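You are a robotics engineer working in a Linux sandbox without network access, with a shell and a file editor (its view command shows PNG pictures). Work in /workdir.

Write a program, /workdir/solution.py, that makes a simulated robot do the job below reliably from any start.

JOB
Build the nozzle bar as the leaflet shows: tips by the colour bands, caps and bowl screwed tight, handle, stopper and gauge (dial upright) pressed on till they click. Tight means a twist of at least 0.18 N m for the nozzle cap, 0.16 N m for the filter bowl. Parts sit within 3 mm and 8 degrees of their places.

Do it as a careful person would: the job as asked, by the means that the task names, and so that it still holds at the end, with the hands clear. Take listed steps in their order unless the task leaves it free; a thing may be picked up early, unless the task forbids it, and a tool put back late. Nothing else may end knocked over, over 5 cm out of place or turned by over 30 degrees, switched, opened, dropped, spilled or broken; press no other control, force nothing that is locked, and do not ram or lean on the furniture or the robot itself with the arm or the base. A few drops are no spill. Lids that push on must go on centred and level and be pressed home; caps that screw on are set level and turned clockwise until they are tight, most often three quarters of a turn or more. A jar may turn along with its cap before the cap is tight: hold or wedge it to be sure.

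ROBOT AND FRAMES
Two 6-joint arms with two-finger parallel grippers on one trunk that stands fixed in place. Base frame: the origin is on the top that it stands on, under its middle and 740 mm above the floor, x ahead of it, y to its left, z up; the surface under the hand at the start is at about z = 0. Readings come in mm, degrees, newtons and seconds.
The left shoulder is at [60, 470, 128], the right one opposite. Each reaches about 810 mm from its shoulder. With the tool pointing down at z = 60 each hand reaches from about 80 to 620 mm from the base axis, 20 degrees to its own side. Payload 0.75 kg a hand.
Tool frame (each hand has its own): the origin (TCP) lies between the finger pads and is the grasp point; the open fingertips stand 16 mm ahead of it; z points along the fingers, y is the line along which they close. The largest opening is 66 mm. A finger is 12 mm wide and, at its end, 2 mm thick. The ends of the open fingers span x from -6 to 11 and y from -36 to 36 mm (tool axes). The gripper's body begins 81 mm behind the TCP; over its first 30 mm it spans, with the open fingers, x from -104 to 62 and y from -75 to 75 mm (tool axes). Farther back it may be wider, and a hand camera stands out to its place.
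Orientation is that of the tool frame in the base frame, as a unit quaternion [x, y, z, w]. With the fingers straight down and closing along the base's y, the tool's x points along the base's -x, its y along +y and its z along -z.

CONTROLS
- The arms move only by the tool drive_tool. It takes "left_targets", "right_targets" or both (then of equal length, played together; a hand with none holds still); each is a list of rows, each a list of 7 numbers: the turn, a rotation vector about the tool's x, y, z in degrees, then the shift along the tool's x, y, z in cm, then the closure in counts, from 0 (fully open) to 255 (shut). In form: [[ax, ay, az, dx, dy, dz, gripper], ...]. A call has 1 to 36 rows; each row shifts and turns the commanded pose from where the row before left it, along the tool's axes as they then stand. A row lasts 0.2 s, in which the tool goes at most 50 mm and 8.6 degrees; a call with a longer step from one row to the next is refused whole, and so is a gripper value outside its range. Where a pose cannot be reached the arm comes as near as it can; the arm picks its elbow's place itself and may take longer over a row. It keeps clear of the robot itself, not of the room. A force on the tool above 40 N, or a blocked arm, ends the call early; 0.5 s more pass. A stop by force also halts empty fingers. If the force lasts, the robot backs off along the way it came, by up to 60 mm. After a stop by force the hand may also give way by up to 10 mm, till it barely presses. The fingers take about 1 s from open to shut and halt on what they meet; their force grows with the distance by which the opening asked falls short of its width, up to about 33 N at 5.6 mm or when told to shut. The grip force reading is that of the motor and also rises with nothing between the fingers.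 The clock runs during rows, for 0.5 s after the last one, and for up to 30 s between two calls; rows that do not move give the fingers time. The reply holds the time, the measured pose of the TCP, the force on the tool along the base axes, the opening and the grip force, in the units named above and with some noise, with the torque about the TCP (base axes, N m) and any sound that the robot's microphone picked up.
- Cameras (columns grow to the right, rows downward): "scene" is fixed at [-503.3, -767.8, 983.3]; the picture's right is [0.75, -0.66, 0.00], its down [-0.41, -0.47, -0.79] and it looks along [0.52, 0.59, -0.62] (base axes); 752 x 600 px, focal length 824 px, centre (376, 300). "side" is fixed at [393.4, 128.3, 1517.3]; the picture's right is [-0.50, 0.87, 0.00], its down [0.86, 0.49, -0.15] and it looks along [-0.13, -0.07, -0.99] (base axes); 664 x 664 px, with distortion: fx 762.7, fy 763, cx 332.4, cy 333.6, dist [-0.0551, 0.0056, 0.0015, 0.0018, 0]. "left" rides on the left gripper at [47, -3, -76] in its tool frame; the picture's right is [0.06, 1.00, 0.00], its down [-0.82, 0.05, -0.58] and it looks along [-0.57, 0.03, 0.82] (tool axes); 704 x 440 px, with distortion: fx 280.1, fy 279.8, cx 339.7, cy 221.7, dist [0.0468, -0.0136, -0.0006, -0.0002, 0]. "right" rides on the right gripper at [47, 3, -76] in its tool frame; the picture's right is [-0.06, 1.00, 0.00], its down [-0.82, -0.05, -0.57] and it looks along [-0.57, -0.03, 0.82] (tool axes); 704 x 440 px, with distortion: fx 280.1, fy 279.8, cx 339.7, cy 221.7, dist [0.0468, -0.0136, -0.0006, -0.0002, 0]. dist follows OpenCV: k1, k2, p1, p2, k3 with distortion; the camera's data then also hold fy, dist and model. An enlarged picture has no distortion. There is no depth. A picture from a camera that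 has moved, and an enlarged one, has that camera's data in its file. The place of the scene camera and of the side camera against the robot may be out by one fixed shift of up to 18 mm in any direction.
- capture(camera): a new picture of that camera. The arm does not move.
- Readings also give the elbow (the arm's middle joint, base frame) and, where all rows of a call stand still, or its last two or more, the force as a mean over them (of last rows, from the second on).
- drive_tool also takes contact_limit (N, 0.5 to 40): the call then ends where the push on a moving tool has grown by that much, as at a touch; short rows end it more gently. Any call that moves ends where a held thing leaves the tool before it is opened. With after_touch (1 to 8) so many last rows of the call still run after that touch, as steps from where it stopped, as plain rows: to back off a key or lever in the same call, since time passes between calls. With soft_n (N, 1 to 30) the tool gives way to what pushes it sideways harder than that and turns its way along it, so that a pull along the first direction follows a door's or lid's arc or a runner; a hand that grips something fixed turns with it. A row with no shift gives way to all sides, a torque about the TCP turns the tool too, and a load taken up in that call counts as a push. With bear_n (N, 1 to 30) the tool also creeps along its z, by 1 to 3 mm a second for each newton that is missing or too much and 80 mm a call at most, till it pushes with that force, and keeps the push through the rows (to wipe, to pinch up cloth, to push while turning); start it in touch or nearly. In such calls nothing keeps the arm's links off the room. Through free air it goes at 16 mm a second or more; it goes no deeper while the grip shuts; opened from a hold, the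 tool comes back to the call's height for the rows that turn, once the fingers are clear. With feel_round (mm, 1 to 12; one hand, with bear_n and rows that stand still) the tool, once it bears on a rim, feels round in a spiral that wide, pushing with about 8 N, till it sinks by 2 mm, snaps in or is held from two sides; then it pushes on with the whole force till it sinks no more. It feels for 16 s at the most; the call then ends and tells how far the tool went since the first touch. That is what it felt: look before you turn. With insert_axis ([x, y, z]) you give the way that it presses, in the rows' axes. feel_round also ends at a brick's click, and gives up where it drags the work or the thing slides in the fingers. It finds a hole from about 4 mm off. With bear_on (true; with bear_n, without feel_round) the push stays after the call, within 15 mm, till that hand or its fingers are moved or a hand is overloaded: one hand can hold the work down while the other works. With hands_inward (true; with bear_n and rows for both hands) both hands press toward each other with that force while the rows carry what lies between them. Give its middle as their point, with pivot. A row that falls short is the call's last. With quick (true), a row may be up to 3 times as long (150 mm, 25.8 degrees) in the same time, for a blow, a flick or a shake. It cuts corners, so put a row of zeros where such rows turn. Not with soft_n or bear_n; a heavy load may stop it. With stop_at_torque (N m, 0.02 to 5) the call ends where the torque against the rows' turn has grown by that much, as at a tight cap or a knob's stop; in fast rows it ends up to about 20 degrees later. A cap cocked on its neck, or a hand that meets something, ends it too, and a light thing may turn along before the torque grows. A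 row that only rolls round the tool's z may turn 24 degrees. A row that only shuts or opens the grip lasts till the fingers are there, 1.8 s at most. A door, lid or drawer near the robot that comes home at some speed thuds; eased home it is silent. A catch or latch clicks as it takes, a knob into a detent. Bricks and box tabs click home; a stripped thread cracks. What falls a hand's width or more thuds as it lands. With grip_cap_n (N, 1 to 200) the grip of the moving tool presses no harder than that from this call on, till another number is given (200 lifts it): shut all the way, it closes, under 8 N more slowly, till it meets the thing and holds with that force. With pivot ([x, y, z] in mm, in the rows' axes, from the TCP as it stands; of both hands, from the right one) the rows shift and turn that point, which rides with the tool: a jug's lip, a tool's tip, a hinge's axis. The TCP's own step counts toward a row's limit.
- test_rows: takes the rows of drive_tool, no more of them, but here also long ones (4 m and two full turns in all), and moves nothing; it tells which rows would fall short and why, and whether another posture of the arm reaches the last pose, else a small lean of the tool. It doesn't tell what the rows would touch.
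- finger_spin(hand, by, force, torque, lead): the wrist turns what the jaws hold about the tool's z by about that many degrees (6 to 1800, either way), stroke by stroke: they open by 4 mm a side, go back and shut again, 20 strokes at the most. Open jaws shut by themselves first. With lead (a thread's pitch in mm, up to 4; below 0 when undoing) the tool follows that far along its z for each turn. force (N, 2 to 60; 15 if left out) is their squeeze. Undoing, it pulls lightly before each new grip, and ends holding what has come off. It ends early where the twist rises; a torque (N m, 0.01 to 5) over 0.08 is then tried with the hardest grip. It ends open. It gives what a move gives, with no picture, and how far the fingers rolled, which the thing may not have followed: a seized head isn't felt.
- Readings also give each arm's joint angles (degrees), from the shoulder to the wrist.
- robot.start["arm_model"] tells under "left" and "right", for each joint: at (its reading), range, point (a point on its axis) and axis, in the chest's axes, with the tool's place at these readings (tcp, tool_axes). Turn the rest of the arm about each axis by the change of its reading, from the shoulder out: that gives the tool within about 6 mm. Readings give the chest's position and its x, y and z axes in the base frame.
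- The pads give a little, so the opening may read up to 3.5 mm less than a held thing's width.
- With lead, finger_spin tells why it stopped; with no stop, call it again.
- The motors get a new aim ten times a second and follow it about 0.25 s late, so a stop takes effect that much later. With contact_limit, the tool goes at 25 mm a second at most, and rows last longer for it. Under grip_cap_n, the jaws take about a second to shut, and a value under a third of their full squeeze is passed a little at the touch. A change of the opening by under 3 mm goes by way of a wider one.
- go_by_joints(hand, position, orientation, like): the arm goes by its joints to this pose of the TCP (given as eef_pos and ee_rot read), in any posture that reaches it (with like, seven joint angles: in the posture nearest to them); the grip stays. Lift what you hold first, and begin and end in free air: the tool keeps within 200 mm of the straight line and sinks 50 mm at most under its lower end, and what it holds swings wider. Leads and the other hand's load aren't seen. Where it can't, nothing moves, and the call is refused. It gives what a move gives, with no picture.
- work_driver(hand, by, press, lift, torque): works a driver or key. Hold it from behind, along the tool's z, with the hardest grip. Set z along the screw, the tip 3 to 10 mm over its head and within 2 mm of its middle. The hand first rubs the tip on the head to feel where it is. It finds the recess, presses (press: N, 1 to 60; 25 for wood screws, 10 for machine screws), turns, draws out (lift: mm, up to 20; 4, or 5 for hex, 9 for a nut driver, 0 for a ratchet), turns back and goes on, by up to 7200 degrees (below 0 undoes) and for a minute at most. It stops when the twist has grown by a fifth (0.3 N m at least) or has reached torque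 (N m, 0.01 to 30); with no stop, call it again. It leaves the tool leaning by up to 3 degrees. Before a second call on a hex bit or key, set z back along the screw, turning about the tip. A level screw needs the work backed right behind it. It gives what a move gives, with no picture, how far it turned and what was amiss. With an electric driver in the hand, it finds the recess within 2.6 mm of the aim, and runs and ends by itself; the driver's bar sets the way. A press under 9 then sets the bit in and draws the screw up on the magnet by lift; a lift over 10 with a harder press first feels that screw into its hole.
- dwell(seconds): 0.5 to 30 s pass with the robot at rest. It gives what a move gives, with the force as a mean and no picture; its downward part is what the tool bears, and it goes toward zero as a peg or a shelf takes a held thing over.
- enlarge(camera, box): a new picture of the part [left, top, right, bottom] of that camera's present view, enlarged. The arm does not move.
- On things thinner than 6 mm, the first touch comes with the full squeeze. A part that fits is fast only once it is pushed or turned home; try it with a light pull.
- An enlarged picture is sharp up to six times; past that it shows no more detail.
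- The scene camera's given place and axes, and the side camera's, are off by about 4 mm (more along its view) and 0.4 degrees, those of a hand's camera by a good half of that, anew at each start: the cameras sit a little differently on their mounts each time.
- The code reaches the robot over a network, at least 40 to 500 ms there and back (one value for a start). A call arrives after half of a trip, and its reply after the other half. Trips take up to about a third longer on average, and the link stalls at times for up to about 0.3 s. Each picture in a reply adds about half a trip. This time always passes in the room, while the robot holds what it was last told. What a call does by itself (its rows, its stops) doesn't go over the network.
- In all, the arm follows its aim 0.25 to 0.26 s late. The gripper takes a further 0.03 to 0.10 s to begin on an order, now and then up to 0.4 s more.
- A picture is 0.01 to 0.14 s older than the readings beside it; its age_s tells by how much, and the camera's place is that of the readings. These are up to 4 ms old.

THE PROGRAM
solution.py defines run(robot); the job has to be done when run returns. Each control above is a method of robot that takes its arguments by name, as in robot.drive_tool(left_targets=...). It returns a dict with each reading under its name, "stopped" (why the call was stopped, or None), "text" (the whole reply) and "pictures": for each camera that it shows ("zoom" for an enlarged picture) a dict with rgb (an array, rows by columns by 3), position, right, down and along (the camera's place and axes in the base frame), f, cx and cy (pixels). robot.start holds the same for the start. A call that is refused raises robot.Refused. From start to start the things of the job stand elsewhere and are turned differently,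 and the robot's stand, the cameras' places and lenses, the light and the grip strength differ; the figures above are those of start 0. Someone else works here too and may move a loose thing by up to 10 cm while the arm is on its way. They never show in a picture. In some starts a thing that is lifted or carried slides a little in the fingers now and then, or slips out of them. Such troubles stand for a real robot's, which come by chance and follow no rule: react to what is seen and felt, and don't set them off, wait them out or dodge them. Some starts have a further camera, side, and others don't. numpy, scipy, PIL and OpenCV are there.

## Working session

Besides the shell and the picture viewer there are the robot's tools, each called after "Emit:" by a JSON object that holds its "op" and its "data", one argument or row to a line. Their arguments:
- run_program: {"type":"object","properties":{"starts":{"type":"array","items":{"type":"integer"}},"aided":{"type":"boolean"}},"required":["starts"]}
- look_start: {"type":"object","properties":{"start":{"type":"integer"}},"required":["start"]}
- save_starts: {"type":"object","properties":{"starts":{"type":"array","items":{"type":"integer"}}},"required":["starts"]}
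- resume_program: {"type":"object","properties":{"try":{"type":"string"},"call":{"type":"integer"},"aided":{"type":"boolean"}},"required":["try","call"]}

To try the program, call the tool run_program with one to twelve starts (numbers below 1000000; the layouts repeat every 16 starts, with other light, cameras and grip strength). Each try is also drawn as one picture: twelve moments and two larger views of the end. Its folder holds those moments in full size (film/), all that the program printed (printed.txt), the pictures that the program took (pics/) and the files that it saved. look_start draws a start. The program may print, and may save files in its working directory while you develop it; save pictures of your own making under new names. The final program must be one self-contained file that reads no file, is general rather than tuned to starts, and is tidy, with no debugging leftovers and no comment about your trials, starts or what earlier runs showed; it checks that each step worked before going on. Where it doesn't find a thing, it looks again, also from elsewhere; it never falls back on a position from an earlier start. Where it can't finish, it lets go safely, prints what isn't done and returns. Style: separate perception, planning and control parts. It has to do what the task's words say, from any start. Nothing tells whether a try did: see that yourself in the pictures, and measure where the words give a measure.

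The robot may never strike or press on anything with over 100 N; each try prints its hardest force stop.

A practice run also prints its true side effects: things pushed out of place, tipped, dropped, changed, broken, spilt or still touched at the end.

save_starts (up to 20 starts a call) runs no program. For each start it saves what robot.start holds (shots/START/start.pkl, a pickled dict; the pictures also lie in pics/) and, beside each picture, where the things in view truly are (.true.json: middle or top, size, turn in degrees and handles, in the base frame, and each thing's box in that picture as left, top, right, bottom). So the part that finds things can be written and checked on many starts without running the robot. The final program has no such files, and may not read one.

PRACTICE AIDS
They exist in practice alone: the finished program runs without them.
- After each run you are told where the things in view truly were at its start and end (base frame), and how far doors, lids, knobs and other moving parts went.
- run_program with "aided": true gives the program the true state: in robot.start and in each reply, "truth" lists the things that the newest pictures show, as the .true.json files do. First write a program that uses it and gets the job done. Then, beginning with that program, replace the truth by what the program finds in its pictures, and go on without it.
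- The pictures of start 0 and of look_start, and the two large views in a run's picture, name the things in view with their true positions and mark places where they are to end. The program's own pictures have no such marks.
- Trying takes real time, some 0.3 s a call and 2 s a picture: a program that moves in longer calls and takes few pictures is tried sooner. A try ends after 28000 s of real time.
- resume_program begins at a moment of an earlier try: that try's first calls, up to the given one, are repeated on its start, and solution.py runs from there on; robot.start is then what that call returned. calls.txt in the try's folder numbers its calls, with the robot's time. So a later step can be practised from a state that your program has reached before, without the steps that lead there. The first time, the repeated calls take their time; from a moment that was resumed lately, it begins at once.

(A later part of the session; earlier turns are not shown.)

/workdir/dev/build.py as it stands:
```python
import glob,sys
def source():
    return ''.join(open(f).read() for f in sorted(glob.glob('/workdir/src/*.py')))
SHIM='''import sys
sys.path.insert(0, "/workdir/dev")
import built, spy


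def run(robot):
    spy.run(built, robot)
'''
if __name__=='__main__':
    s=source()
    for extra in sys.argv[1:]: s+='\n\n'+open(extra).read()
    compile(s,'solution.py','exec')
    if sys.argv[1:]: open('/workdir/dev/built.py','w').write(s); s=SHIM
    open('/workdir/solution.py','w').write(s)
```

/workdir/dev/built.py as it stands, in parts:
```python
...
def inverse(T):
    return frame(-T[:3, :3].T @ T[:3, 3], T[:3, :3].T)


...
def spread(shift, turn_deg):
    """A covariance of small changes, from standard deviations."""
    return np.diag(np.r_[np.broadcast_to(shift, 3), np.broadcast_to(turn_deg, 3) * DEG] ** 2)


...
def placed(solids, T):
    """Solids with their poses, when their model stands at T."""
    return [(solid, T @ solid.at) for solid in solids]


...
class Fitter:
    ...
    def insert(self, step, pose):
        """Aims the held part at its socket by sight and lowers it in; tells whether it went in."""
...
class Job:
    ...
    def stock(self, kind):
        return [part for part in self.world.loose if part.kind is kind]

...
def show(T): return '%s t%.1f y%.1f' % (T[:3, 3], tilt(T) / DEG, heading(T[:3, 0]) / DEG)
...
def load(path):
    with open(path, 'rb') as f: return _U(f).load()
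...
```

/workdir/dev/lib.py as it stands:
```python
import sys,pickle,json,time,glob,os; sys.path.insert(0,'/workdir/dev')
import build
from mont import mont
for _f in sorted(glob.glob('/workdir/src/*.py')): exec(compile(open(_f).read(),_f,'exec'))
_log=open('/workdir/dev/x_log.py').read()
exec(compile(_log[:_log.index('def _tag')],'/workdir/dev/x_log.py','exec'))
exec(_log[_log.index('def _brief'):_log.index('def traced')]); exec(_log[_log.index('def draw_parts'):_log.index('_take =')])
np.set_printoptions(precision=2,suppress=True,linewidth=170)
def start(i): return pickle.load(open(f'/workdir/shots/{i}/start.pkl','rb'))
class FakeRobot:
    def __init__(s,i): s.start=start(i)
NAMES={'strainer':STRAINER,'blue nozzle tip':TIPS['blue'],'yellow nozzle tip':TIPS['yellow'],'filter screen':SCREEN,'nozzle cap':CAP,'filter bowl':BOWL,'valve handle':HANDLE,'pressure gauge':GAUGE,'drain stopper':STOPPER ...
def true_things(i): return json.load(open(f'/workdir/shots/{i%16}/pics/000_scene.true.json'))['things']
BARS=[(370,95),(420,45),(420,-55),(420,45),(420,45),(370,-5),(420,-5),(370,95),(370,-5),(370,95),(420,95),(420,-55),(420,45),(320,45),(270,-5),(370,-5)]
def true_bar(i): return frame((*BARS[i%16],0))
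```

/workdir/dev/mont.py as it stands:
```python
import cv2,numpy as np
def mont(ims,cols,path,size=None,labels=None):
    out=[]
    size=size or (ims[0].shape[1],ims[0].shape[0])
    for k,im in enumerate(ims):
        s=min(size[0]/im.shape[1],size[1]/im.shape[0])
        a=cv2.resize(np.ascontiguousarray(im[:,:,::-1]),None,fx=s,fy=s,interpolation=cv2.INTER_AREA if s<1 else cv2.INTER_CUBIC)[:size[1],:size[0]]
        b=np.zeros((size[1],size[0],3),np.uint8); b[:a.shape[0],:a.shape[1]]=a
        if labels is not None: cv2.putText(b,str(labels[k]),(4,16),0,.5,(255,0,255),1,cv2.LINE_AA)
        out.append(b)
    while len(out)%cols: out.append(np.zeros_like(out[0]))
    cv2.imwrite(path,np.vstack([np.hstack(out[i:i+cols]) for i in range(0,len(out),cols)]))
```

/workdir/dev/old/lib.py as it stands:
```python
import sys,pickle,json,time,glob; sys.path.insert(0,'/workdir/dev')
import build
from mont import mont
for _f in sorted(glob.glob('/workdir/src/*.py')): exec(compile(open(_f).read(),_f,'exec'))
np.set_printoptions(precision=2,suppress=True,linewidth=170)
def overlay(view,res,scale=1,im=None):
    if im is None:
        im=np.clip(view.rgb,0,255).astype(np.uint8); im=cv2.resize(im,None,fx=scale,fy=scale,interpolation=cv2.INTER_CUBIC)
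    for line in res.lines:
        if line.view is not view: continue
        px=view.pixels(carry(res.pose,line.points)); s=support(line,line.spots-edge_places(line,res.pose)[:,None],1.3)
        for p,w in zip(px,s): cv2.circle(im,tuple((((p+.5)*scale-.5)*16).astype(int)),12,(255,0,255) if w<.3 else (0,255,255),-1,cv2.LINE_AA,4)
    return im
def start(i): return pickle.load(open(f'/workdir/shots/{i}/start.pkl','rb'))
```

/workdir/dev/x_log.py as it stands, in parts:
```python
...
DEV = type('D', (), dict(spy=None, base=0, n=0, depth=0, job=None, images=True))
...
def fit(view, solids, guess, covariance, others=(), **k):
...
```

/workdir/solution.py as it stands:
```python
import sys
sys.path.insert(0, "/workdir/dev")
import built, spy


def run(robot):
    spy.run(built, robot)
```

```bash
cd /workdir && cut -c1-330 runs/015_start0/log.txt | head -90
```

```text
[0 0] survey
[3 4]   fit 001_find_mount score 0.68 n 205 chg [-1.4 -0.4 -3.5 -0.   0.1  0.1]
[4 6]  find_mount left [ 49.4  -2.9 -71.6] 
[7 11]   fit 002_find_mount score 0.71 n 214 chg [ 1.4  1.2 -3.5 -0.   0.1 -0. ]
[8 13]  find_mount right [ 47.4   1.7 -71.4] 
[10 13]  first_sight left [360.  85.   0.] t0.0 y0.0
[12 18]   fit 003_first_sight score 0.51 n 326 chg [ 3.5 10.5 -7.8  0.6  0.1 -1.5]
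[12 18]   fit 004_first_sight score 0.05 n 512 chg [-10.1  -9.4  -8.7   0.8   0.3  -2.1]
[12 18]   calibrate left base [ -4.9 -10.6   0.3] t0.0 y0.1 off [ 0.1 -0.4 -0.7  0.3  0.5  1.5] 
[13 21]   => first_sight View
[13 21]  first_sight right [360.  85.   0.] t0.0 y0.0
[15 24]   fit 005_first_sight score 0.39 n 154 chg [  6.3  -2.8 -13.9  -1.2   0.6  -0.4]
[15 24]   fit 006_first_sight score 0.07 n 522 chg [-12.8  -3.    1.1   0.3   0.6   2.1]
[15 24]   calibrate right base [-4.7 -3.   0.2] t0.0 y-0.1 off [ 0.2 -0.7 -0.5  0.1  0.  -0.2] 
[16 28]   => first_sight View
[16 28]  move left [340. 195. 170.] t180.0 y120.0 None
[18 32]  fit 007_calibrated_picture score 0.46 n 709 chg [ 1.9 -2.6  4.7 -0.5  0.5  0. ]
[18 32]  calibrate left base [-9.9 -9.5  0.3] t0.0 y0.2 off [ 0.3  0.1 -0.7 -0.3 -0.1  1.6] 
[18 32]  move left [340. 285. 160.] t180.0 y-90.0 None
[20 40]  fit 008_calibrated_picture score 0.48 n 336 chg [-0.1  0.9  0.2 -0.   0.3 -0. ]
[20 40]  calibrate left base [-10.  -10.8   0.2] t0.0 y0.2 off [ 0.2 -0.2 -0.5 -0.4 -0.2  1.5] 
[20 40]  move left [290. 440. 260.] t180.0 y180.0
[21 45]  move right [340. -25. 170.] t180.0 y-120.0 None
[23 49]  fit 009_calibrated_picture score 0.47 n 771 chg [ 3.6  2.5  6.4  0.   1.2 -0.2]
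[23 49]  calibrate right base [-12.8 -10.1   0. ] t0.0 y-0.2 off [ 0.7  0.  -0.7 -0.8 -1.3 -0.1] 
[23 49]  move right [ 340. -115.  160.] t180.0 y90.0 None
[25 56]  fit 010_calibrated_picture score 0.40 n 431 chg [-0.3  0.3  2.   0.4  0.4  0. ]
[25 56]  calibrate right base [-14.   -9.2  -0. ] t0.0 y-0.3 off [ 0.7  0.  -0.6 -1.  -1.4 -0.2] 
[25 56]  stock 011 1.3s 9 new ['pressure gauge@[313.8  37.   -0.6] t0.2 y0.0', 'blue tip@[300.2 222.3  -0.9] t0.1 y0.2', 'strainer@[443.1  64.4   0.1] t0.1 y-0.0', 'filter screen@[436.6 251.6  -0.7] t0.3 y0.0', 'red tip@[234.5 153.8  12.2] t0.1 y-0.0', 'valve handle@[ 406.1 -167.3   -0.7] t0.0 y133.5', 'stopper@[ 594.8 -261.    
[25 56]  stock 012 1.2s 14 new ['nozzle cap@[301.8 354.3  -0.2] t0.1 y-0.1', 'pressure gauge@[ 64.6 373.4  22.2] t89.9 y179.9', 'nozzle cap@[207.4 448.6   0.6] t0.1 y0.0', 'filter bowl@[394.4 509.5  -0.2] t0.1 y-0.0', 'stopper@[221.4 253.2  24.9] t79.9 y-68.5'] lost []
[25 56]  stock 013 0.9s 15 new ['stopper@[ 539.5 -154.4   -0.1] t0.0 y0.0'] lost []
[25 56]  stock 014 1.0s 19 new ['nozzle cap@[ 286.7 -279.2    0.2] t0.2 y1.1', 'blue tip@[ 287.2 -100.6   -0.8] t0.1 y-0.0', 'strainer@[ 258.4 -398.2    0.7] t0.1 y0.0', 'stopper@[ 589.7 -173.3    0.8] t0.1 y0.0'] lost []
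[25 56] look_at (530, 470, 0) 200 None
[25 56]  move right [ 290. -440.  260.] t180.0 y180.0
[26 66]  move left [500. 470. 200.] t180.0 y180.0 None
[28 69]  fit 015_calibrated_picture score 0.00 n 0 chg [0. 0. 0. 0. 0. 0.]
[28 69]  stock 016 0.4s 19 new [] lost []
[28 69]  => look_at left
[28 69] look_at (330, 470, 0) 200 None
[28 69]  move left [300. 470. 200.] t180.0 y180.0 None
[30 72]  fit 017_calibrated_picture score 0.48 n 271 chg [ 1.7 -3.3  5.8 -0.6 -0.3  0. ]
[30 72]  calibrate left base [-10.1 -11.    0.1] t0.0 y0.2 off [ 0.3 -0.2 -0.4 -0.6 -0.2  1.6] 
[30 72]  stock 018 0.3s 19 new [] lost []
[30 72]  => look_at left
[30 72] look_at (130, 470, 0) 200 None
[30 72]  move left [156. 455. 200.] t180.0 y-30.0 None
[32 80]  fit 019_calibrated_picture score 0.00 n 0 chg [0. 0. 0. 0. 0. 0.]
[32 80]  stock 020 0.3s 19 new [] lost []
[32 80]  => look_at left
[32 80] look_at (130, 200, 0) 200 None
[32 80]  move left [115. 174. 200.] t180.0 y-120.0 None
[34 86]  fit 021_calibrated_picture score 0.59 n 246 chg [-0.4  2.6 -2.   0.4  0.1 -0.1]
[34 86]  calibrate left base [-10.6 -11.4   0.1] t0.0 y0.2 off [ 0.2 -0.2 -0.5 -0.6 -0.3  1.6] 
[34 86]  stock 022 0.5s 20 new ['strainer@[ 96.6 152.9  -0.5] t0.1 y0.0'] lost []
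[34 86]  => look_at left
[34 86] look_at (330, 200, 0) 200 None
[34 86]  move left [330. 170. 200.] t180.0 y-90.0 None
[36 89]  fit 023_calibrated_picture score 0.53 n 516 chg [-0.9  1.6 -0.3  0.2  0.2 -0. ]
[36 89]  calibrate left base [-10.6 -11.5   0.1] t0.0 y0.2 off [ 0.2 -0.2 -0.5 -0.6 -0.3  1.6] 
[36 89]  stock 024 0.6s 22 new ['nozzle cap@[-129.8  319.9   -0.6] t0.0 y0.0', 'stopper@[220.3 100.3  24.9] t79.9 y70.1'] lost []
[36 89]  => look_at left
[36 89] look_at (530, -200, 0) 200 None
[36 89]  move left [290. 440. 260.] t180.0 y180.0
[37 95]  move right [ 504. -215.  200.] t180.0 y-150.0 None
[39 99]  fit 025_calibrated_picture score 0.02 n 61 chg [-1.2  0.3  0.5  0.   0.1  0.1]
[39 99]  stock 026 0.8s 20 new [] lost ['stopper@[ 594.8 -261.    27.8] t180.0 y180.0', 'stopper@[ 589.7 -173.3    0.8] t0.1 y0.0']
[39 99]  => look_at right
[39 99] look_at (330, -200, 0) 200 None
[39 99]  move right [ 304. -215.  200.] t180.0 y-150.0 None
[41 103]  fit 027_calibrated_picture score 0.47 n 179 chg [ 0.2  0.5  0.1  0.1  0.  -0. ]
[41 103]  calibrate right base [-14.1  -9.1  -0. ] t0.0 y-0.3 off [ 0.7  0.  -0.6 -1.  -1.4 -0.2] 
[41 103]  stock 028 0.5s 22 new ['filter screen@[ 561.2 -426.2   12.2] t90.6 y-156.9', 'stopper@[224.1 -79.1  45.5] t179.9 y-180.0'] lost []
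[41 103]  => look_at right
[41 103] look_at (130, -200, 0) 200 None
[41 103]  move right [ 115. -226.  200.] t180.0 y-120.0 None
[43 106]  fit 029_calibrated_picture score 0.42 n 472 chg [ 0.3 -0.3 -1.8 -0.1  0.  -0.1]
[43 106]  calibrate right base [-13.7  -9.7   0.1] t0.0 y-0.2 off [ 0.7 -0.  -0.6 -1.  -1.4 -0.1] 
[43 106]  stock 030 0.7s 25 new ['nozzle cap@[ 138.1 -271.5   -0.5] t0.1 y-0.0', 'pressure gauge@[-21.7  -4.8  18.8] t83.2 y-139.8', 'strainer@[127.9   6.4   0.3] t0.1 y-0.0'] lost []
[43 106]  => look_at right
[43 106] look_at (130, -470, 0) 200 None
[43 106]  move right [ 156. -485.  200.] t180.0 y-30.0 None
[45 112]  fit 031_calibrated_picture score 0.00 n 0 chg [0. 0. 0. 0. 0. 0.]
[45 112]  stock 032 0.5s 25 new [] lost []
[45 112]  => look_at right
[45 112] look_at (330, -470, 0) 200 None
[45 112]  move right [ 356. -485.  200.] t180.0 y-30.0 None
[47 116]  fit 033_calibrated_picture score 0.00 n 0 chg [0. 0. 0. 0. 0. 0.]
[47 116]  stock 034 0.2s 25 new [] lost []
[47 116]  => look_at right
[47 116] look_at (530, -470, 0) 200 None
```

```bash
cd /workdir && cat > dev/sheet.py <<'EOF'
import sys,glob,cv2,os
sys.path.insert(0,'/workdir/dev')
from mont import mont
# sheet.py run cols pattern-or-numbers...
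run=glob.glob(f'/workdir/runs/{sys.argv[1]}*')[0]; cols=int(sys.argv[2]); fs=[]
for p in sys.argv[3:]:
    fs+=sorted(glob.glob(f'{run}/o*_{int(p):03d}_*.jpg' if p.isdigit() else f'{run}/o*{p}*.jpg'))
w=min(704,2000//cols)
mont([cv2.imread(f)[:,:,::-1] for f in fs],cols,'/workdir/pics/s.png',(w,int(w*440/704)))
print(len(fs))
EOF
python3 dev/sheet.py 015_start0 3 11 12 13 14 22 24 26 28 30
```

```text
9
```

View /workdir/pics/s.png

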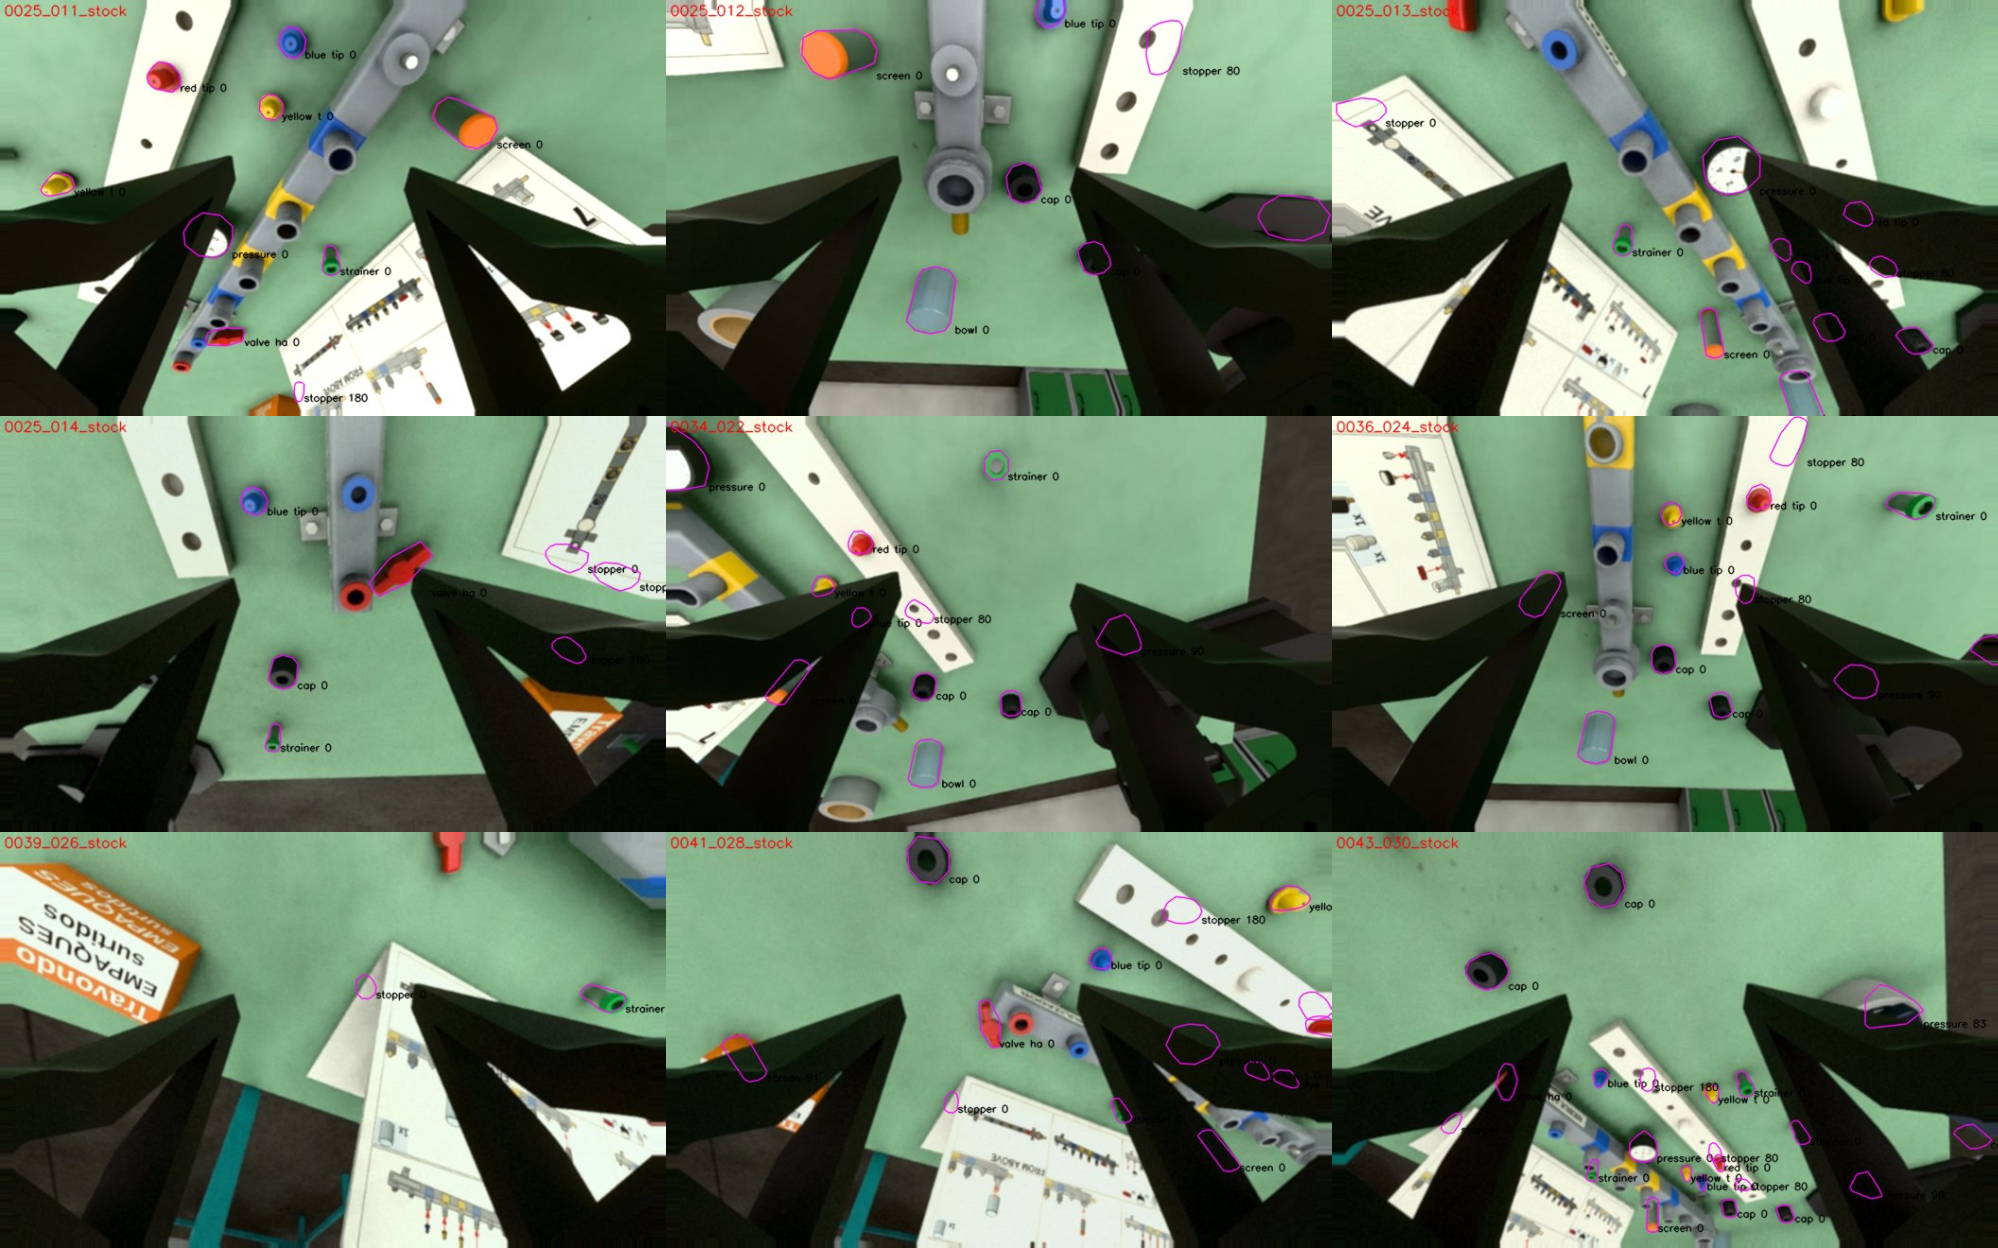

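```bash
cd /workdir && cat > dev/x_scan.py <<'EOF'
DEV.stop = lambda job, step: True
Job.all_found = lambda s: False
EOF
python3 dev/build.py dev/x_log.py dev/x_scan.py
```

```text
(no output)
```

Emit:
{"op": "run_program", "data": {
  "starts": [5,6,11,12,13,14]
}}

```text
start 5: the program ran to its end; ended at 119 s after 51 calls; force stops 0; side effects: none; picture: runs/016_start5/film.png
truly, at the start (base frame, mm): strainer middle [154.0, 159.0, 16.0], turned 98.0 degrees; strainer middle [327.0, 317.0, 16.0], turned -120.0 degrees; strainer middle [186.0, -163.0, 16.0], turned 49.0 degrees; strainer middle [410.0, 10.0, 16.0], turned -6.0 degrees; blue nozzle tip middle [201.0, 180.0, 13.0], turned 101.0 degrees; blue nozzle tip middle [286.0, -148.0, 13.0], turned -12.0 degrees; yellow nozzle tip middle [203.0, 90.0, 13.0], turned -61.0 degrees; yellow nozzle tip middle [179.0, -120.0, 13.0], turned -126.0 degrees; filter screen middle [418.0, 105.0, 29.0], turned 166.0 degrees; nozzle cap middle [67.0, 255.0, 12.0], turned -31.0 degrees; nozzle cap middle [197.0, 357.0, 12.0], turned -28.0 degrees; nozzle cap middle [113.0, -182.0, 12.0], turned -66.0 degrees; nozzle cap middle [389.0, -443.0, 12.0], turned -144.0 degrees; filter bowl middle [475.0, 425.0, 30.0], turned -1.0 degrees; valve handle middle [367.0, -323.0, 8.0], turned 127.0 degrees; pressure gauge middle [245.0, 5.0, 26.0], turned -90.0 degrees
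truly, at the end (base frame, mm): strainer middle [154.0, 159.0, 16.0], turned 98.0 degrees; strainer middle [327.0, 317.0, 16.0], turned -120.0 degrees; strainer middle [186.0, -163.0, 16.0], turned 49.0 degrees; strainer middle [410.0, 10.0, 16.0], turned -6.0 degrees; blue nozzle tip middle [201.0, 180.0, 13.0], turned 101.0 degrees; blue nozzle tip middle [286.0, -148.0, 13.0], turned -12.0 degrees; yellow nozzle tip middle [203.0, 90.0, 13.0], turned -61.0 degrees; yellow nozzle tip middle [179.0, -120.0, 13.0], turned -126.0 degrees; filter screen middle [418.0, 105.0, 29.0], turned 166.0 degrees; nozzle cap middle [67.0, 255.0, 12.0], turned -31.0 degrees; nozzle cap middle [197.0, 357.0, 12.0], turned -28.0 degrees; nozzle cap middle [113.0, -182.0, 12.0], turned -66.0 degrees; nozzle cap middle [389.0, -443.0, 12.0], turned -144.0 degrees; filter bowl middle [475.0, 425.0, 30.0], turned -1.0 degrees; valve handle middle [367.0, -323.0, 8.0], turned 127.0 degrees; pressure gauge middle [245.0, 5.0, 26.0], turned -90.0 degrees
01:13:55 real 96 cpu 20 {'drive_tool': '29 48s sim 119', 'enlarge': '2 3s sim 0', 'capture': '20 21s sim 0'}

start 6: the program ran to its end; ended at 143 s after 52 calls; force stops 0; side effects: none; picture: runs/016_start6/film.png
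truly, at the start (base frame, mm): strainer middle [324.0, 277.0, 16.0], turned 109.0 degrees; strainer middle [560.0, 167.0, 16.0], turned 87.0 degrees; strainer middle [357.0, -162.0, 16.0], turned 179.0 degrees; strainer middle [232.0, -243.0, 16.0], turned 95.0 degrees; blue nozzle tip middle [196.0, 182.0, 13.0], turned 125.0 degrees; blue nozzle tip middle [222.0, -158.0, 13.0], turned 49.0 degrees; yellow nozzle tip middle [295.0, 105.0, 25.0], turned -90.0 degrees; yellow nozzle tip middle [238.0, -95.0, 13.0], turned -11.0 degrees; filter screen middle [422.0, 385.0, 29.0], turned 97.0 degrees; nozzle cap middle [498.0, 157.0, 12.0], turned 166.0 degrees; nozzle cap middle [494.0, 271.0, 12.0], turned 69.0 degrees; nozzle cap middle [264.0, -331.0, 12.0], turned -101.0 degrees; nozzle cap middle [173.0, -337.0, 12.0], turned 140.0 degrees; filter bowl middle [497.0, 352.0, 30.0], turned -100.0 degrees; valve handle middle [347.0, -408.0, 8.0], turned -116.0 degrees; pressure gauge middle [210.0, 60.0, 20.0], turned 10.0 degrees
truly, at the end (base frame, mm): strainer middle [324.0, 277.0, 16.0], turned 109.0 degrees; strainer middle [560.0, 167.0, 16.0], turned 87.0 degrees; strainer middle [357.0, -162.0, 16.0], turned 179.0 degrees; strainer middle [232.0, -243.0, 16.0], turned 95.0 degrees; blue nozzle tip middle [196.0, 182.0, 13.0], turned 125.0 degrees; blue nozzle tip middle [222.0, -158.0, 13.0], turned 49.0 degrees; yellow nozzle tip middle [295.0, 105.0, 25.0], turned -90.0 degrees; yellow nozzle tip middle [238.0, -95.0, 13.0], turned -11.0 degrees; filter screen middle [422.0, 385.0, 29.0], turned 97.0 degrees; nozzle cap middle [498.0, 157.0, 12.0], turned 166.0 degrees; nozzle cap middle [494.0, 271.0, 12.0], turned 69.0 degrees; nozzle cap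 middle [264.0, -331.0, 12.0], turned -101.0 degrees; nozzle cap middle [173.0, -337.0, 12.0], turned 140.0 degrees; filter bowl middle [497.0, 352.0, 30.0], turned -100.0 degrees; valve handle middle [347.0, -408.0, 8.0], turned -116.0 degrees; pressure gauge middle [210.0, 60.0, 20.0], turned 10.0 degrees
01:13:30 real 102 cpu 16 {'drive_tool': '30 57s sim 142', 'enlarge': '2 2s sim 0', 'capture': '20 25s sim 0'}

start 11: the program ran to its end; ended at 109 s after 51 calls; force stops 0; side effects: none; picture: runs/016_start11/film.png
truly, at the start (base frame, mm): strainer middle [165.0, 277.0, 16.0], turned -146.0 degrees; strainer middle [462.0, -157.0, 16.0], turned -76.0 degrees; strainer middle [155.0, -246.0, 16.0], turned -144.0 degrees; strainer middle [110.0, -113.0, 16.0], turned 20.0 degrees; blue nozzle tip middle [348.0, 132.0, 13.0], turned -72.0 degrees; blue nozzle tip middle [236.0, -186.0, 13.0], turned -67.0 degrees; yellow nozzle tip middle [248.0, 87.0, 8.0], turned -143.0 degrees; yellow nozzle tip middle [347.0, -120.0, 13.0], turned -137.0 degrees; filter screen middle [454.0, -49.0, 29.0], turned -5.0 degrees; nozzle cap middle [280.0, 258.0, 12.0], turned 147.0 degrees; nozzle cap middle [188.0, 341.0, 12.0], turned -142.0 degrees; nozzle cap middle [426.0, -358.0, 12.0], turned -178.0 degrees; nozzle cap middle [396.0, -477.0, 12.0], turned 13.0 degrees; filter bowl middle [404.0, 341.0, 30.0], turned -95.0 degrees; valve handle middle [617.0, -357.0, 8.0], turned 75.0 degrees; pressure gauge middle [229.0, -29.0, 20.0], turned 178.0 degrees
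truly, at the end (base frame, mm): strainer middle [165.0, 277.0, 16.0], turned -146.0 degrees; strainer middle [462.0, -157.0, 16.0], turned -76.0 degrees; strainer middle [155.0, -246.0, 16.0], turned -144.0 degrees; strainer middle [110.0, -113.0, 16.0], turned 20.0 degrees; blue nozzle tip middle [348.0, 132.0, 13.0], turned -72.0 degrees; blue nozzle tip middle [236.0, -186.0, 13.0], turned -67.0 degrees; yellow nozzle tip middle [248.0, 87.0, 8.0], turned -143.0 degrees; yellow nozzle tip middle [347.0, -120.0, 13.0], turned -137.0 degrees; filter screen middle [454.0, -49.0, 29.0], turned -5.0 degrees; nozzle cap middle [280.0, 258.0, 12.0], turned 147.0 degrees; nozzle cap middle [188.0, 341.0, 12.0], turned -142.0 degrees; nozzle cap middle [426.0, -358.0, 12.0], turned -178.0 degrees; nozzle cap middle [396.0, -477.0, 12.0], turned 13.0 degrees; filter bowl middle [404.0, 341.0, 30.0], turned -95.0 degrees; valve handle middle [617.0, -357.0, 8.0], turned 75.0 degrees; pressure gauge middle [229.0, -29.0, 20.0], turned 178.0 degrees
01:13:26 real 88 cpu 15 {'drive_tool': '29 48s sim 109', 'enlarge': '2 2s sim 0', 'capture': '20 21s sim 0'}

start 12: the program ran to its end; ended at 120 s after 52 calls; force stops 0; side effects: none; picture: runs/016_start12/film.png
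truly, at the start (base frame, mm): strainer middle [364.0, 60.0, 16.0], turned 21.0 degrees; strainer middle [374.0, -38.0, 16.0], turned -48.0 degrees; strainer middle [451.0, 170.0, 16.0], turned -117.0 degrees; strainer middle [353.0, 133.0, 16.0], turned 176.0 degrees; blue nozzle tip middle [249.0, 204.0, 13.0], turned 138.0 degrees; blue nozzle tip middle [202.0, -137.0, 13.0], turned -86.0 degrees; yellow nozzle tip middle [295.0, 155.0, 25.0], turned -90.0 degrees; yellow nozzle tip middle [212.0, -55.0, 13.0], turned 89.0 degrees; filter screen middle [359.0, 282.0, 29.0], turned 125.0 degrees; nozzle cap middle [177.0, 217.0, 12.0], turned -169.0 degrees; nozzle cap middle [254.0, 364.0, 12.0], turned -95.0 degrees; nozzle cap middle [246.0, -265.0, 12.0], turned 62.0 degrees; nozzle cap middle [82.0, -214.0, 12.0], turned 35.0 degrees; filter bowl middle [469.0, 318.0, 30.0], turned 65.0 degrees; valve handle middle [460.0, -295.0, 8.0], turned 21.0 degrees; pressure gauge middle [215.0, 34.0, 20.0], turned -28.0 degrees
truly, at the end (base frame, mm): strainer middle [364.0, 60.0, 16.0], turned 21.0 degrees; strainer middle [374.0, -38.0, 16.0], turned -48.0 degrees; strainer middle [451.0, 170.0, 16.0], turned -117.0 degrees; strainer middle [353.0, 133.0, 16.0], turned 176.0 degrees; blue nozzle tip middle [249.0, 204.0, 13.0], turned 138.0 degrees; blue nozzle tip middle [202.0, -137.0, 13.0], turned -86.0 degrees; yellow nozzle tip middle [295.0, 155.0, 25.0], turned -90.0 degrees; yellow nozzle tip middle [212.0, -55.0, 13.0], turned 89.0 degrees; filter screen middle [359.0, 282.0, 29.0], turned 125.0 degrees; nozzle cap middle [177.0, 217.0, 12.0], turned -169.0 degrees; nozzle cap middle [254.0, 364.0, 12.0], turned -95.0 degrees; nozzle cap middle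 [246.0, -265.0, 12.0], turned 62.0 degrees; nozzle cap middle [82.0, -214.0, 12.0], turned 35.0 degrees; filter bowl middle [469.0, 318.0, 30.0], turned 65.0 degrees; valve handle middle [460.0, -295.0, 8.0], turned 21.0 degrees; pressure gauge middle [215.0, 34.0, 20.0], turned -28.0 degrees
01:13:30 real 94 cpu 17 {'drive_tool': '30 51s sim 119', 'enlarge': '2 2s sim 0', 'capture': '20 20s sim 0'}

start 13: the program ran to its end; ended at 113 s after 50 calls; force stops 0; side effects: none; picture: runs/016_start13/film.png
truly, at the start (base frame, mm): strainer middle [267.0, 152.0, 16.0], turned 179.0 degrees; strainer middle [214.0, 405.0, 16.0], turned 87.0 degrees; strainer middle [141.0, -360.0, 16.0], turned 146.0 degrees; strainer middle [294.0, 89.0, 16.0], turned 146.0 degrees; blue nozzle tip middle [231.0, 226.0, 13.0], turned 165.0 degrees; blue nozzle tip middle [133.0, -137.0, 13.0], turned -107.0 degrees; yellow nozzle tip middle [138.0, 162.0, 8.0], turned -41.0 degrees; yellow nozzle tip middle [245.0, -33.0, 13.0], turned -55.0 degrees; filter screen middle [379.0, 421.0, 29.0], turned 25.0 degrees; nozzle cap middle [186.0, 335.0, 12.0], turned -122.0 degrees; nozzle cap middle [383.0, 303.0, 12.0], turned -93.0 degrees; nozzle cap middle [187.0, -256.0, 12.0], turned 88.0 degrees; nozzle cap middle [55.0, -262.0, 12.0], turned -87.0 degrees; filter bowl middle [507.0, 320.0, 30.0], turned -101.0 degrees; valve handle middle [299.0, -376.0, 8.0], turned 15.0 degrees; pressure gauge middle [125.0, 75.0, 20.0], turned -156.0 degrees
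truly, at the end (base frame, mm): strainer middle [267.0, 152.0, 16.0], turned 179.0 degrees; strainer middle [214.0, 405.0, 16.0], turned 87.0 degrees; strainer middle [141.0, -360.0, 16.0], turned 146.0 degrees; strainer middle [294.0, 89.0, 16.0], turned 146.0 degrees; blue nozzle tip middle [231.0, 226.0, 13.0], turned 165.0 degrees; blue nozzle tip middle [133.0, -137.0, 13.0], turned -107.0 degrees; yellow nozzle tip middle [138.0, 162.0, 8.0], turned -41.0 degrees; yellow nozzle tip middle [245.0, -33.0, 13.0], turned -55.0 degrees; filter screen middle [379.0, 421.0, 29.0], turned 25.0 degrees; nozzle cap middle [186.0, 335.0, 12.0], turned -122.0 degrees; nozzle cap middle [383.0, 303.0, 12.0], turned -93.0 degrees; nozzle cap middle [187.0, -256.0, 12.0], turned 88.0 degrees; nozzle cap middle [55.0, -262.0, 12.0], turned -87.0 degrees; filter bowl middle [507.0, 320.0, 30.0], turned -101.0 degrees; valve handle middle [299.0, -376.0, 8.0], turned 15.0 degrees; pressure gauge middle [125.0, 75.0, 20.0], turned -156.0 degrees
01:13:30 real 92 cpu 15 {'drive_tool': '29 49s sim 112', 'enlarge': '2 2s sim 0', 'capture': '19 21s sim 0'}

start 14: the program ran to its end; ended at 110 s after 50 calls; force stops 0; side effects: none; picture: runs/016_start14/film.png
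truly, at the start (base frame, mm): strainer middle [236.0, 384.0, 16.0], turned 110.0 degrees; strainer middle [322.0, 266.0, 16.0], turned -68.0 degrees; strainer middle [135.0, -372.0, 16.0], turned -59.0 degrees; strainer middle [338.0, -137.0, 16.0], turned -45.0 degrees; blue nozzle tip middle [50.0, 149.0, 13.0], turned 178.0 degrees; blue nozzle tip middle [68.0, -156.0, 13.0], turned 88.0 degrees; yellow nozzle tip middle [107.0, 116.0, 13.0], turned 51.0 degrees; yellow nozzle tip middle [70.0, -94.0, 13.0], turned -128.0 degrees; filter screen middle [6.0, 192.0, 29.0], turned 139.0 degrees; nozzle cap middle [158.0, 289.0, 12.0], turned 53.0 degrees; nozzle cap middle [92.0, 333.0, 12.0], turned -76.0 degrees; nozzle cap middle [-14.0, -263.0, 12.0], turned 168.0 degrees; nozzle cap middle [138.0, -309.0, 12.0], turned -27.0 degrees; filter bowl middle [374.0, 398.0, 30.0], turned 87.0 degrees; valve handle middle [209.0, -309.0, 8.0], turned 126.0 degrees; pressure gauge middle [218.0, -73.0, 15.0], turned 77.0 degrees
truly, at the end (base frame, mm): strainer middle [236.0, 384.0, 16.0], turned 110.0 degrees; strainer middle [322.0, 266.0, 16.0], turned -68.0 degrees; strainer middle [135.0, -372.0, 16.0], turned -59.0 degrees; strainer middle [338.0, -137.0, 16.0], turned -45.0 degrees; blue nozzle tip middle [50.0, 149.0, 13.0], turned 178.0 degrees; blue nozzle tip middle [68.0, -156.0, 13.0], turned 88.0 degrees; yellow nozzle tip middle [107.0, 116.0, 13.0], turned 51.0 degrees; yellow nozzle tip middle [70.0, -94.0, 13.0], turned -128.0 degrees; filter screen middle [6.0, 192.0, 29.0], turned 139.0 degrees; nozzle cap middle [158.0, 289.0, 12.0], turned 53.0 degrees; nozzle cap middle [92.0, 333.0, 12.0], turned -76.0 degrees; nozzle cap middle [-14.0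, -263.0, 12.0], turned 168.0 degrees; nozzle cap middle [138.0, -309.0, 12.0], turned -27.0 degrees; filter bowl middle [374.0, 398.0, 30.0], turned 87.0 degrees; valve handle middle [209.0, -309.0, 8.0], turned 126.0 degrees; pressure gauge middle [218.0, -73.0, 15.0], turned 77.0 degrees
01:13:52 real 86 cpu 14 {'drive_tool': '29 47s sim 110', 'enlarge': '2 2s sim 0', 'capture': '19 20s sim 0'}
```

```bash
cd /workdir && cat > dev/t_furn.py <<'EOF'
from lib import *
ims=[]
for d in sorted(glob.glob('../runs/01[56]_*')):
    i=int(d.split('start')[1]); data=[load(f) for f in sorted(glob.glob(d+'/f*stock.pkl'))]
    w=data[0][0]; views=[v for _,v in data]
    B=true_bar(i)@inverse(w.bar)
    print(i,'bar',show(w.bar),'rack',show(inverse(w.bar)@w.rack),'leaf',show(B@w.leaflet))
    for v in views[:4]:
        r=fit(v,RACK,w.rack,spread((5,5,1.5),(.3,.3,1)),placed(w.bar_model,w.bar))
        l=fit(v,LEAFLET,w.leaflet,spread((15,15,3),(.5,1,4)),placed(w.bar_model,w.bar))
        print('    rack %.2f %d'%(r.score,r.count),show(inverse(w.bar)@r.pose),'   leaf %.2f %d'%(l.score,l.count),show(B@l.pose))
        if i in (0,6,14): ims.append(overlay(v,l,im=overlay(v,r)))
mont(ims,4,'../pics/s.png',(500,313))
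EOF
cd dev && python3 t_furn.py
```

```text
0 bar [360.  85.   0.] t0.0 y0.0 rack [-120.   10.    0.] t0.0 y0.0 leaf [510.  74.   0.] t0.0 y0.0
    rack 0.38 114 [-128.46    9.97   -2.75] t0.1 y0.1    leaf 0.76 107 [504.39  66.1    4.07] t0.4 y-0.6
    rack 0.41 203 [-125.39   10.59    4.32] t0.7 y-0.5    leaf 0.69 149 [506.3   67.6   -0.14] t0.0 y-0.5
    rack 0.37 102 [-128.43   10.05   -2.79] t0.1 y-0.2    leaf 0.69 105 [507.84  74.94  -0.25] t0.1 y-0.3
    rack 0.50 237 [-123.46    8.55    5.06] t0.8 y0.3    leaf 0.77 277 [507.69  63.95   0.1 ] t0.1 y-0.5
9 bar [355.  95.   0.] t0.0 y0.0 rack [-125.   -5.    0.] t0.0 y0.0 leaf [523.  88.   0.] t0.0 y3.0
    rack 0.31 96 [-128.08   -5.03   -2.97] t0.1 y0.2    leaf 0.69 103 [530.12  74.6   -0.63] t0.1 y4.2
    rack 0.44 214 [-125.34   -0.8     4.47] t0.8 y-0.8    leaf 0.72 166 [529.74  84.71   0.16] t0.1 y4.6
    rack 0.38 98 [-123.78   -4.96    3.97] t0.2 y0.6    leaf 0.74 97 [528.82  92.63  -0.14] t0.0 y4.7
    rack 0.47 192 [-123.32   -4.87    4.59] t0.7 y0.5    leaf 0.76 192 [530.36  81.62   0.32] t0.0 y4.3
11 bar [425. -55.   0.] t0.0 y0.0 rack [-120.    5.    0.] t0.0 y0.0 leaf [583. -40.   0.] t0.0 y0.0
    rack 0.43 92 [-124.8     4.96    4.15] t0.2 y-0.7    leaf 0.79 98 [577.05 -43.45   3.59] t0.3 y-1.1
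    rack 0.44 202 [-124.27    4.17    4.12] t0.7 y-0.4    leaf 0.64 171 [580.9  -41.88  -0.09] t0.2 y-0.9
    rack 0.36 95 [-125.21    5.07    3.88] t0.2 y0.6    leaf 0.80 98 [577.6  -44.06   3.51] t0.3 y-0.3
    rack 0.51 210 [-123.68    7.36    5.  ] t0.8 y0.2    leaf 0.72 173 [579.04 -46.19  -0.07] t0.1 y-0.4
12 bar [435.  50.   0.] t0.0 y0.0 rack [-120.   10.    0.] t0.0 y0.0 leaf [565. 131.   0.] t0.0 y-6.0
    rack 0.36 93 [-124.49    9.98    3.77] t0.2 y-0.6    leaf 0.75 102 [567.6  129.64   0.14] t0.2 y-5.5
    rack 0.45 169 [-124.62   10.02    4.14] t0.6 y-0.3    leaf 0.55 96 [568.31 130.65   0.1 ] t0.0 y-5.2
    rack 0.40 98 [-124.62   10.06    4.04] t0.2 y0.6    leaf 0.82 78 [567.4  140.82   0.82] t0.1 y-5.3
    rack 0.51 229 [-123.16    7.82    5.69] t0.9 y0.2    leaf 0.00 0 [565. 131.   0.] t0.0 y-6.0
13 bar [320.  60.   0.] t0.0 y0.0 rack [-125.    0.    0.] t0.0 y0.0 leaf [404. -15.   0.] t0.0 y-9.0
    rack 0.46 105 [-124.48    0.03    4.27] t0.2 y-0.6    leaf 0.70 94 [397.01 -18.22   0.42] t0.1 y-12.5
    rack 0.44 197 [-125.69    2.41    3.99] t0.7 y-0.6    leaf 0.57 98 [401.19  -8.19  -0.06] t0.1 y-11.6
    rack 0.47 97 [-124.73    0.04    3.99] t0.2 y0.6    leaf 0.76 125 [399.35   1.86   0.76] t0.2 y-12.4
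    rack 0.53 220 [-124.58    8.02    4.73] t0.8 y0.5    leaf 0.53 128 [396.85 -10.64  -0.14] t0.1 y-12.6
14 bar [260. -10.   0.] t0.0 y0.0 rack [-125.    5.    0.] t0.0 y0.0 leaf [390.  93.   0.] t0.0 y0.0
    rack 0.48 108 [-124.68    4.94    4.77] t0.3 y-0.4    leaf 0.75 114 [389.53  87.6    0.23] t0.3 y-1.6
    rack 0.53 206 [-123.98    2.09    3.67] t0.7 y-0.4    leaf 0.54 84 [391.55  93.     0.04] t0.0 y-1.5
    rack 0.46 85 [-124.33    5.01    3.35] t0.2 y0.6    leaf 0.79 82 [391.17  98.21   0.43] t0.1 y-1.6
    rack 0.55 199 [-124.72    8.01    4.63] t0.8 y0.5    leaf 0.00 0 [390.  93.   0.] t0.0 y0.0
5 bar [360.   0.   0.] t0.0 y0.0 rack [-125.   10.    0.] t0.0 y0.0 leaf [526. -53.   0.] t0.0 y-3.0
    rack 0.35 111 [-123.81    9.97    3.8 ] t0.2 y-0.4    leaf 0.69 80 [531.25 -70.05   0.58] t0.0 y-3.1
    rack 0.43 200 [-124.67    9.87    3.78] t0.7 y-0.3    leaf 0.68 58 [531.58 -59.95   0.17] t0.0 y-2.8
    rack 0.36 90 [-124.36   10.05    3.81] t0.3 y0.5    leaf 0.70 101 [532.14 -51.82   0.01] t0.0 y-3.0
    rack 0.48 216 [-123.72    7.59    4.38] t0.7 y0.4    leaf 0.48 151 [531.64 -52.83   0.16] t0.0 y-3.1
6 bar [415.   5.   0.] t0.0 y0.0 rack [-125.    5.    0.] t0.0 y0.0 leaf [ 513. -138.    0.] t0.0 y18.0
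    rack 0.56 109 [-123.73    4.94    4.52] t0.2 y-0.4    leaf 0.76 115 [ 498.21 -142.89    3.61] t0.6 y19.0
    rack 0.51 205 [-125.89    2.91    3.32] t0.7 y-0.3    leaf 0.00 0 [ 513. -138.    0.] t0.0 y18.0
    rack 0.41 91 [-124.95    5.01    3.75] t0.2 y0.7    leaf 0.62 112 [ 499.11 -135.01   -0.03] t0.2 y19.2
    rack 0.44 210 [-124.85    7.52    4.3 ] t0.7 y0.5    leaf 0.59 80 [ 500.67 -142.01   -0.22] t0.0 y19.1
```

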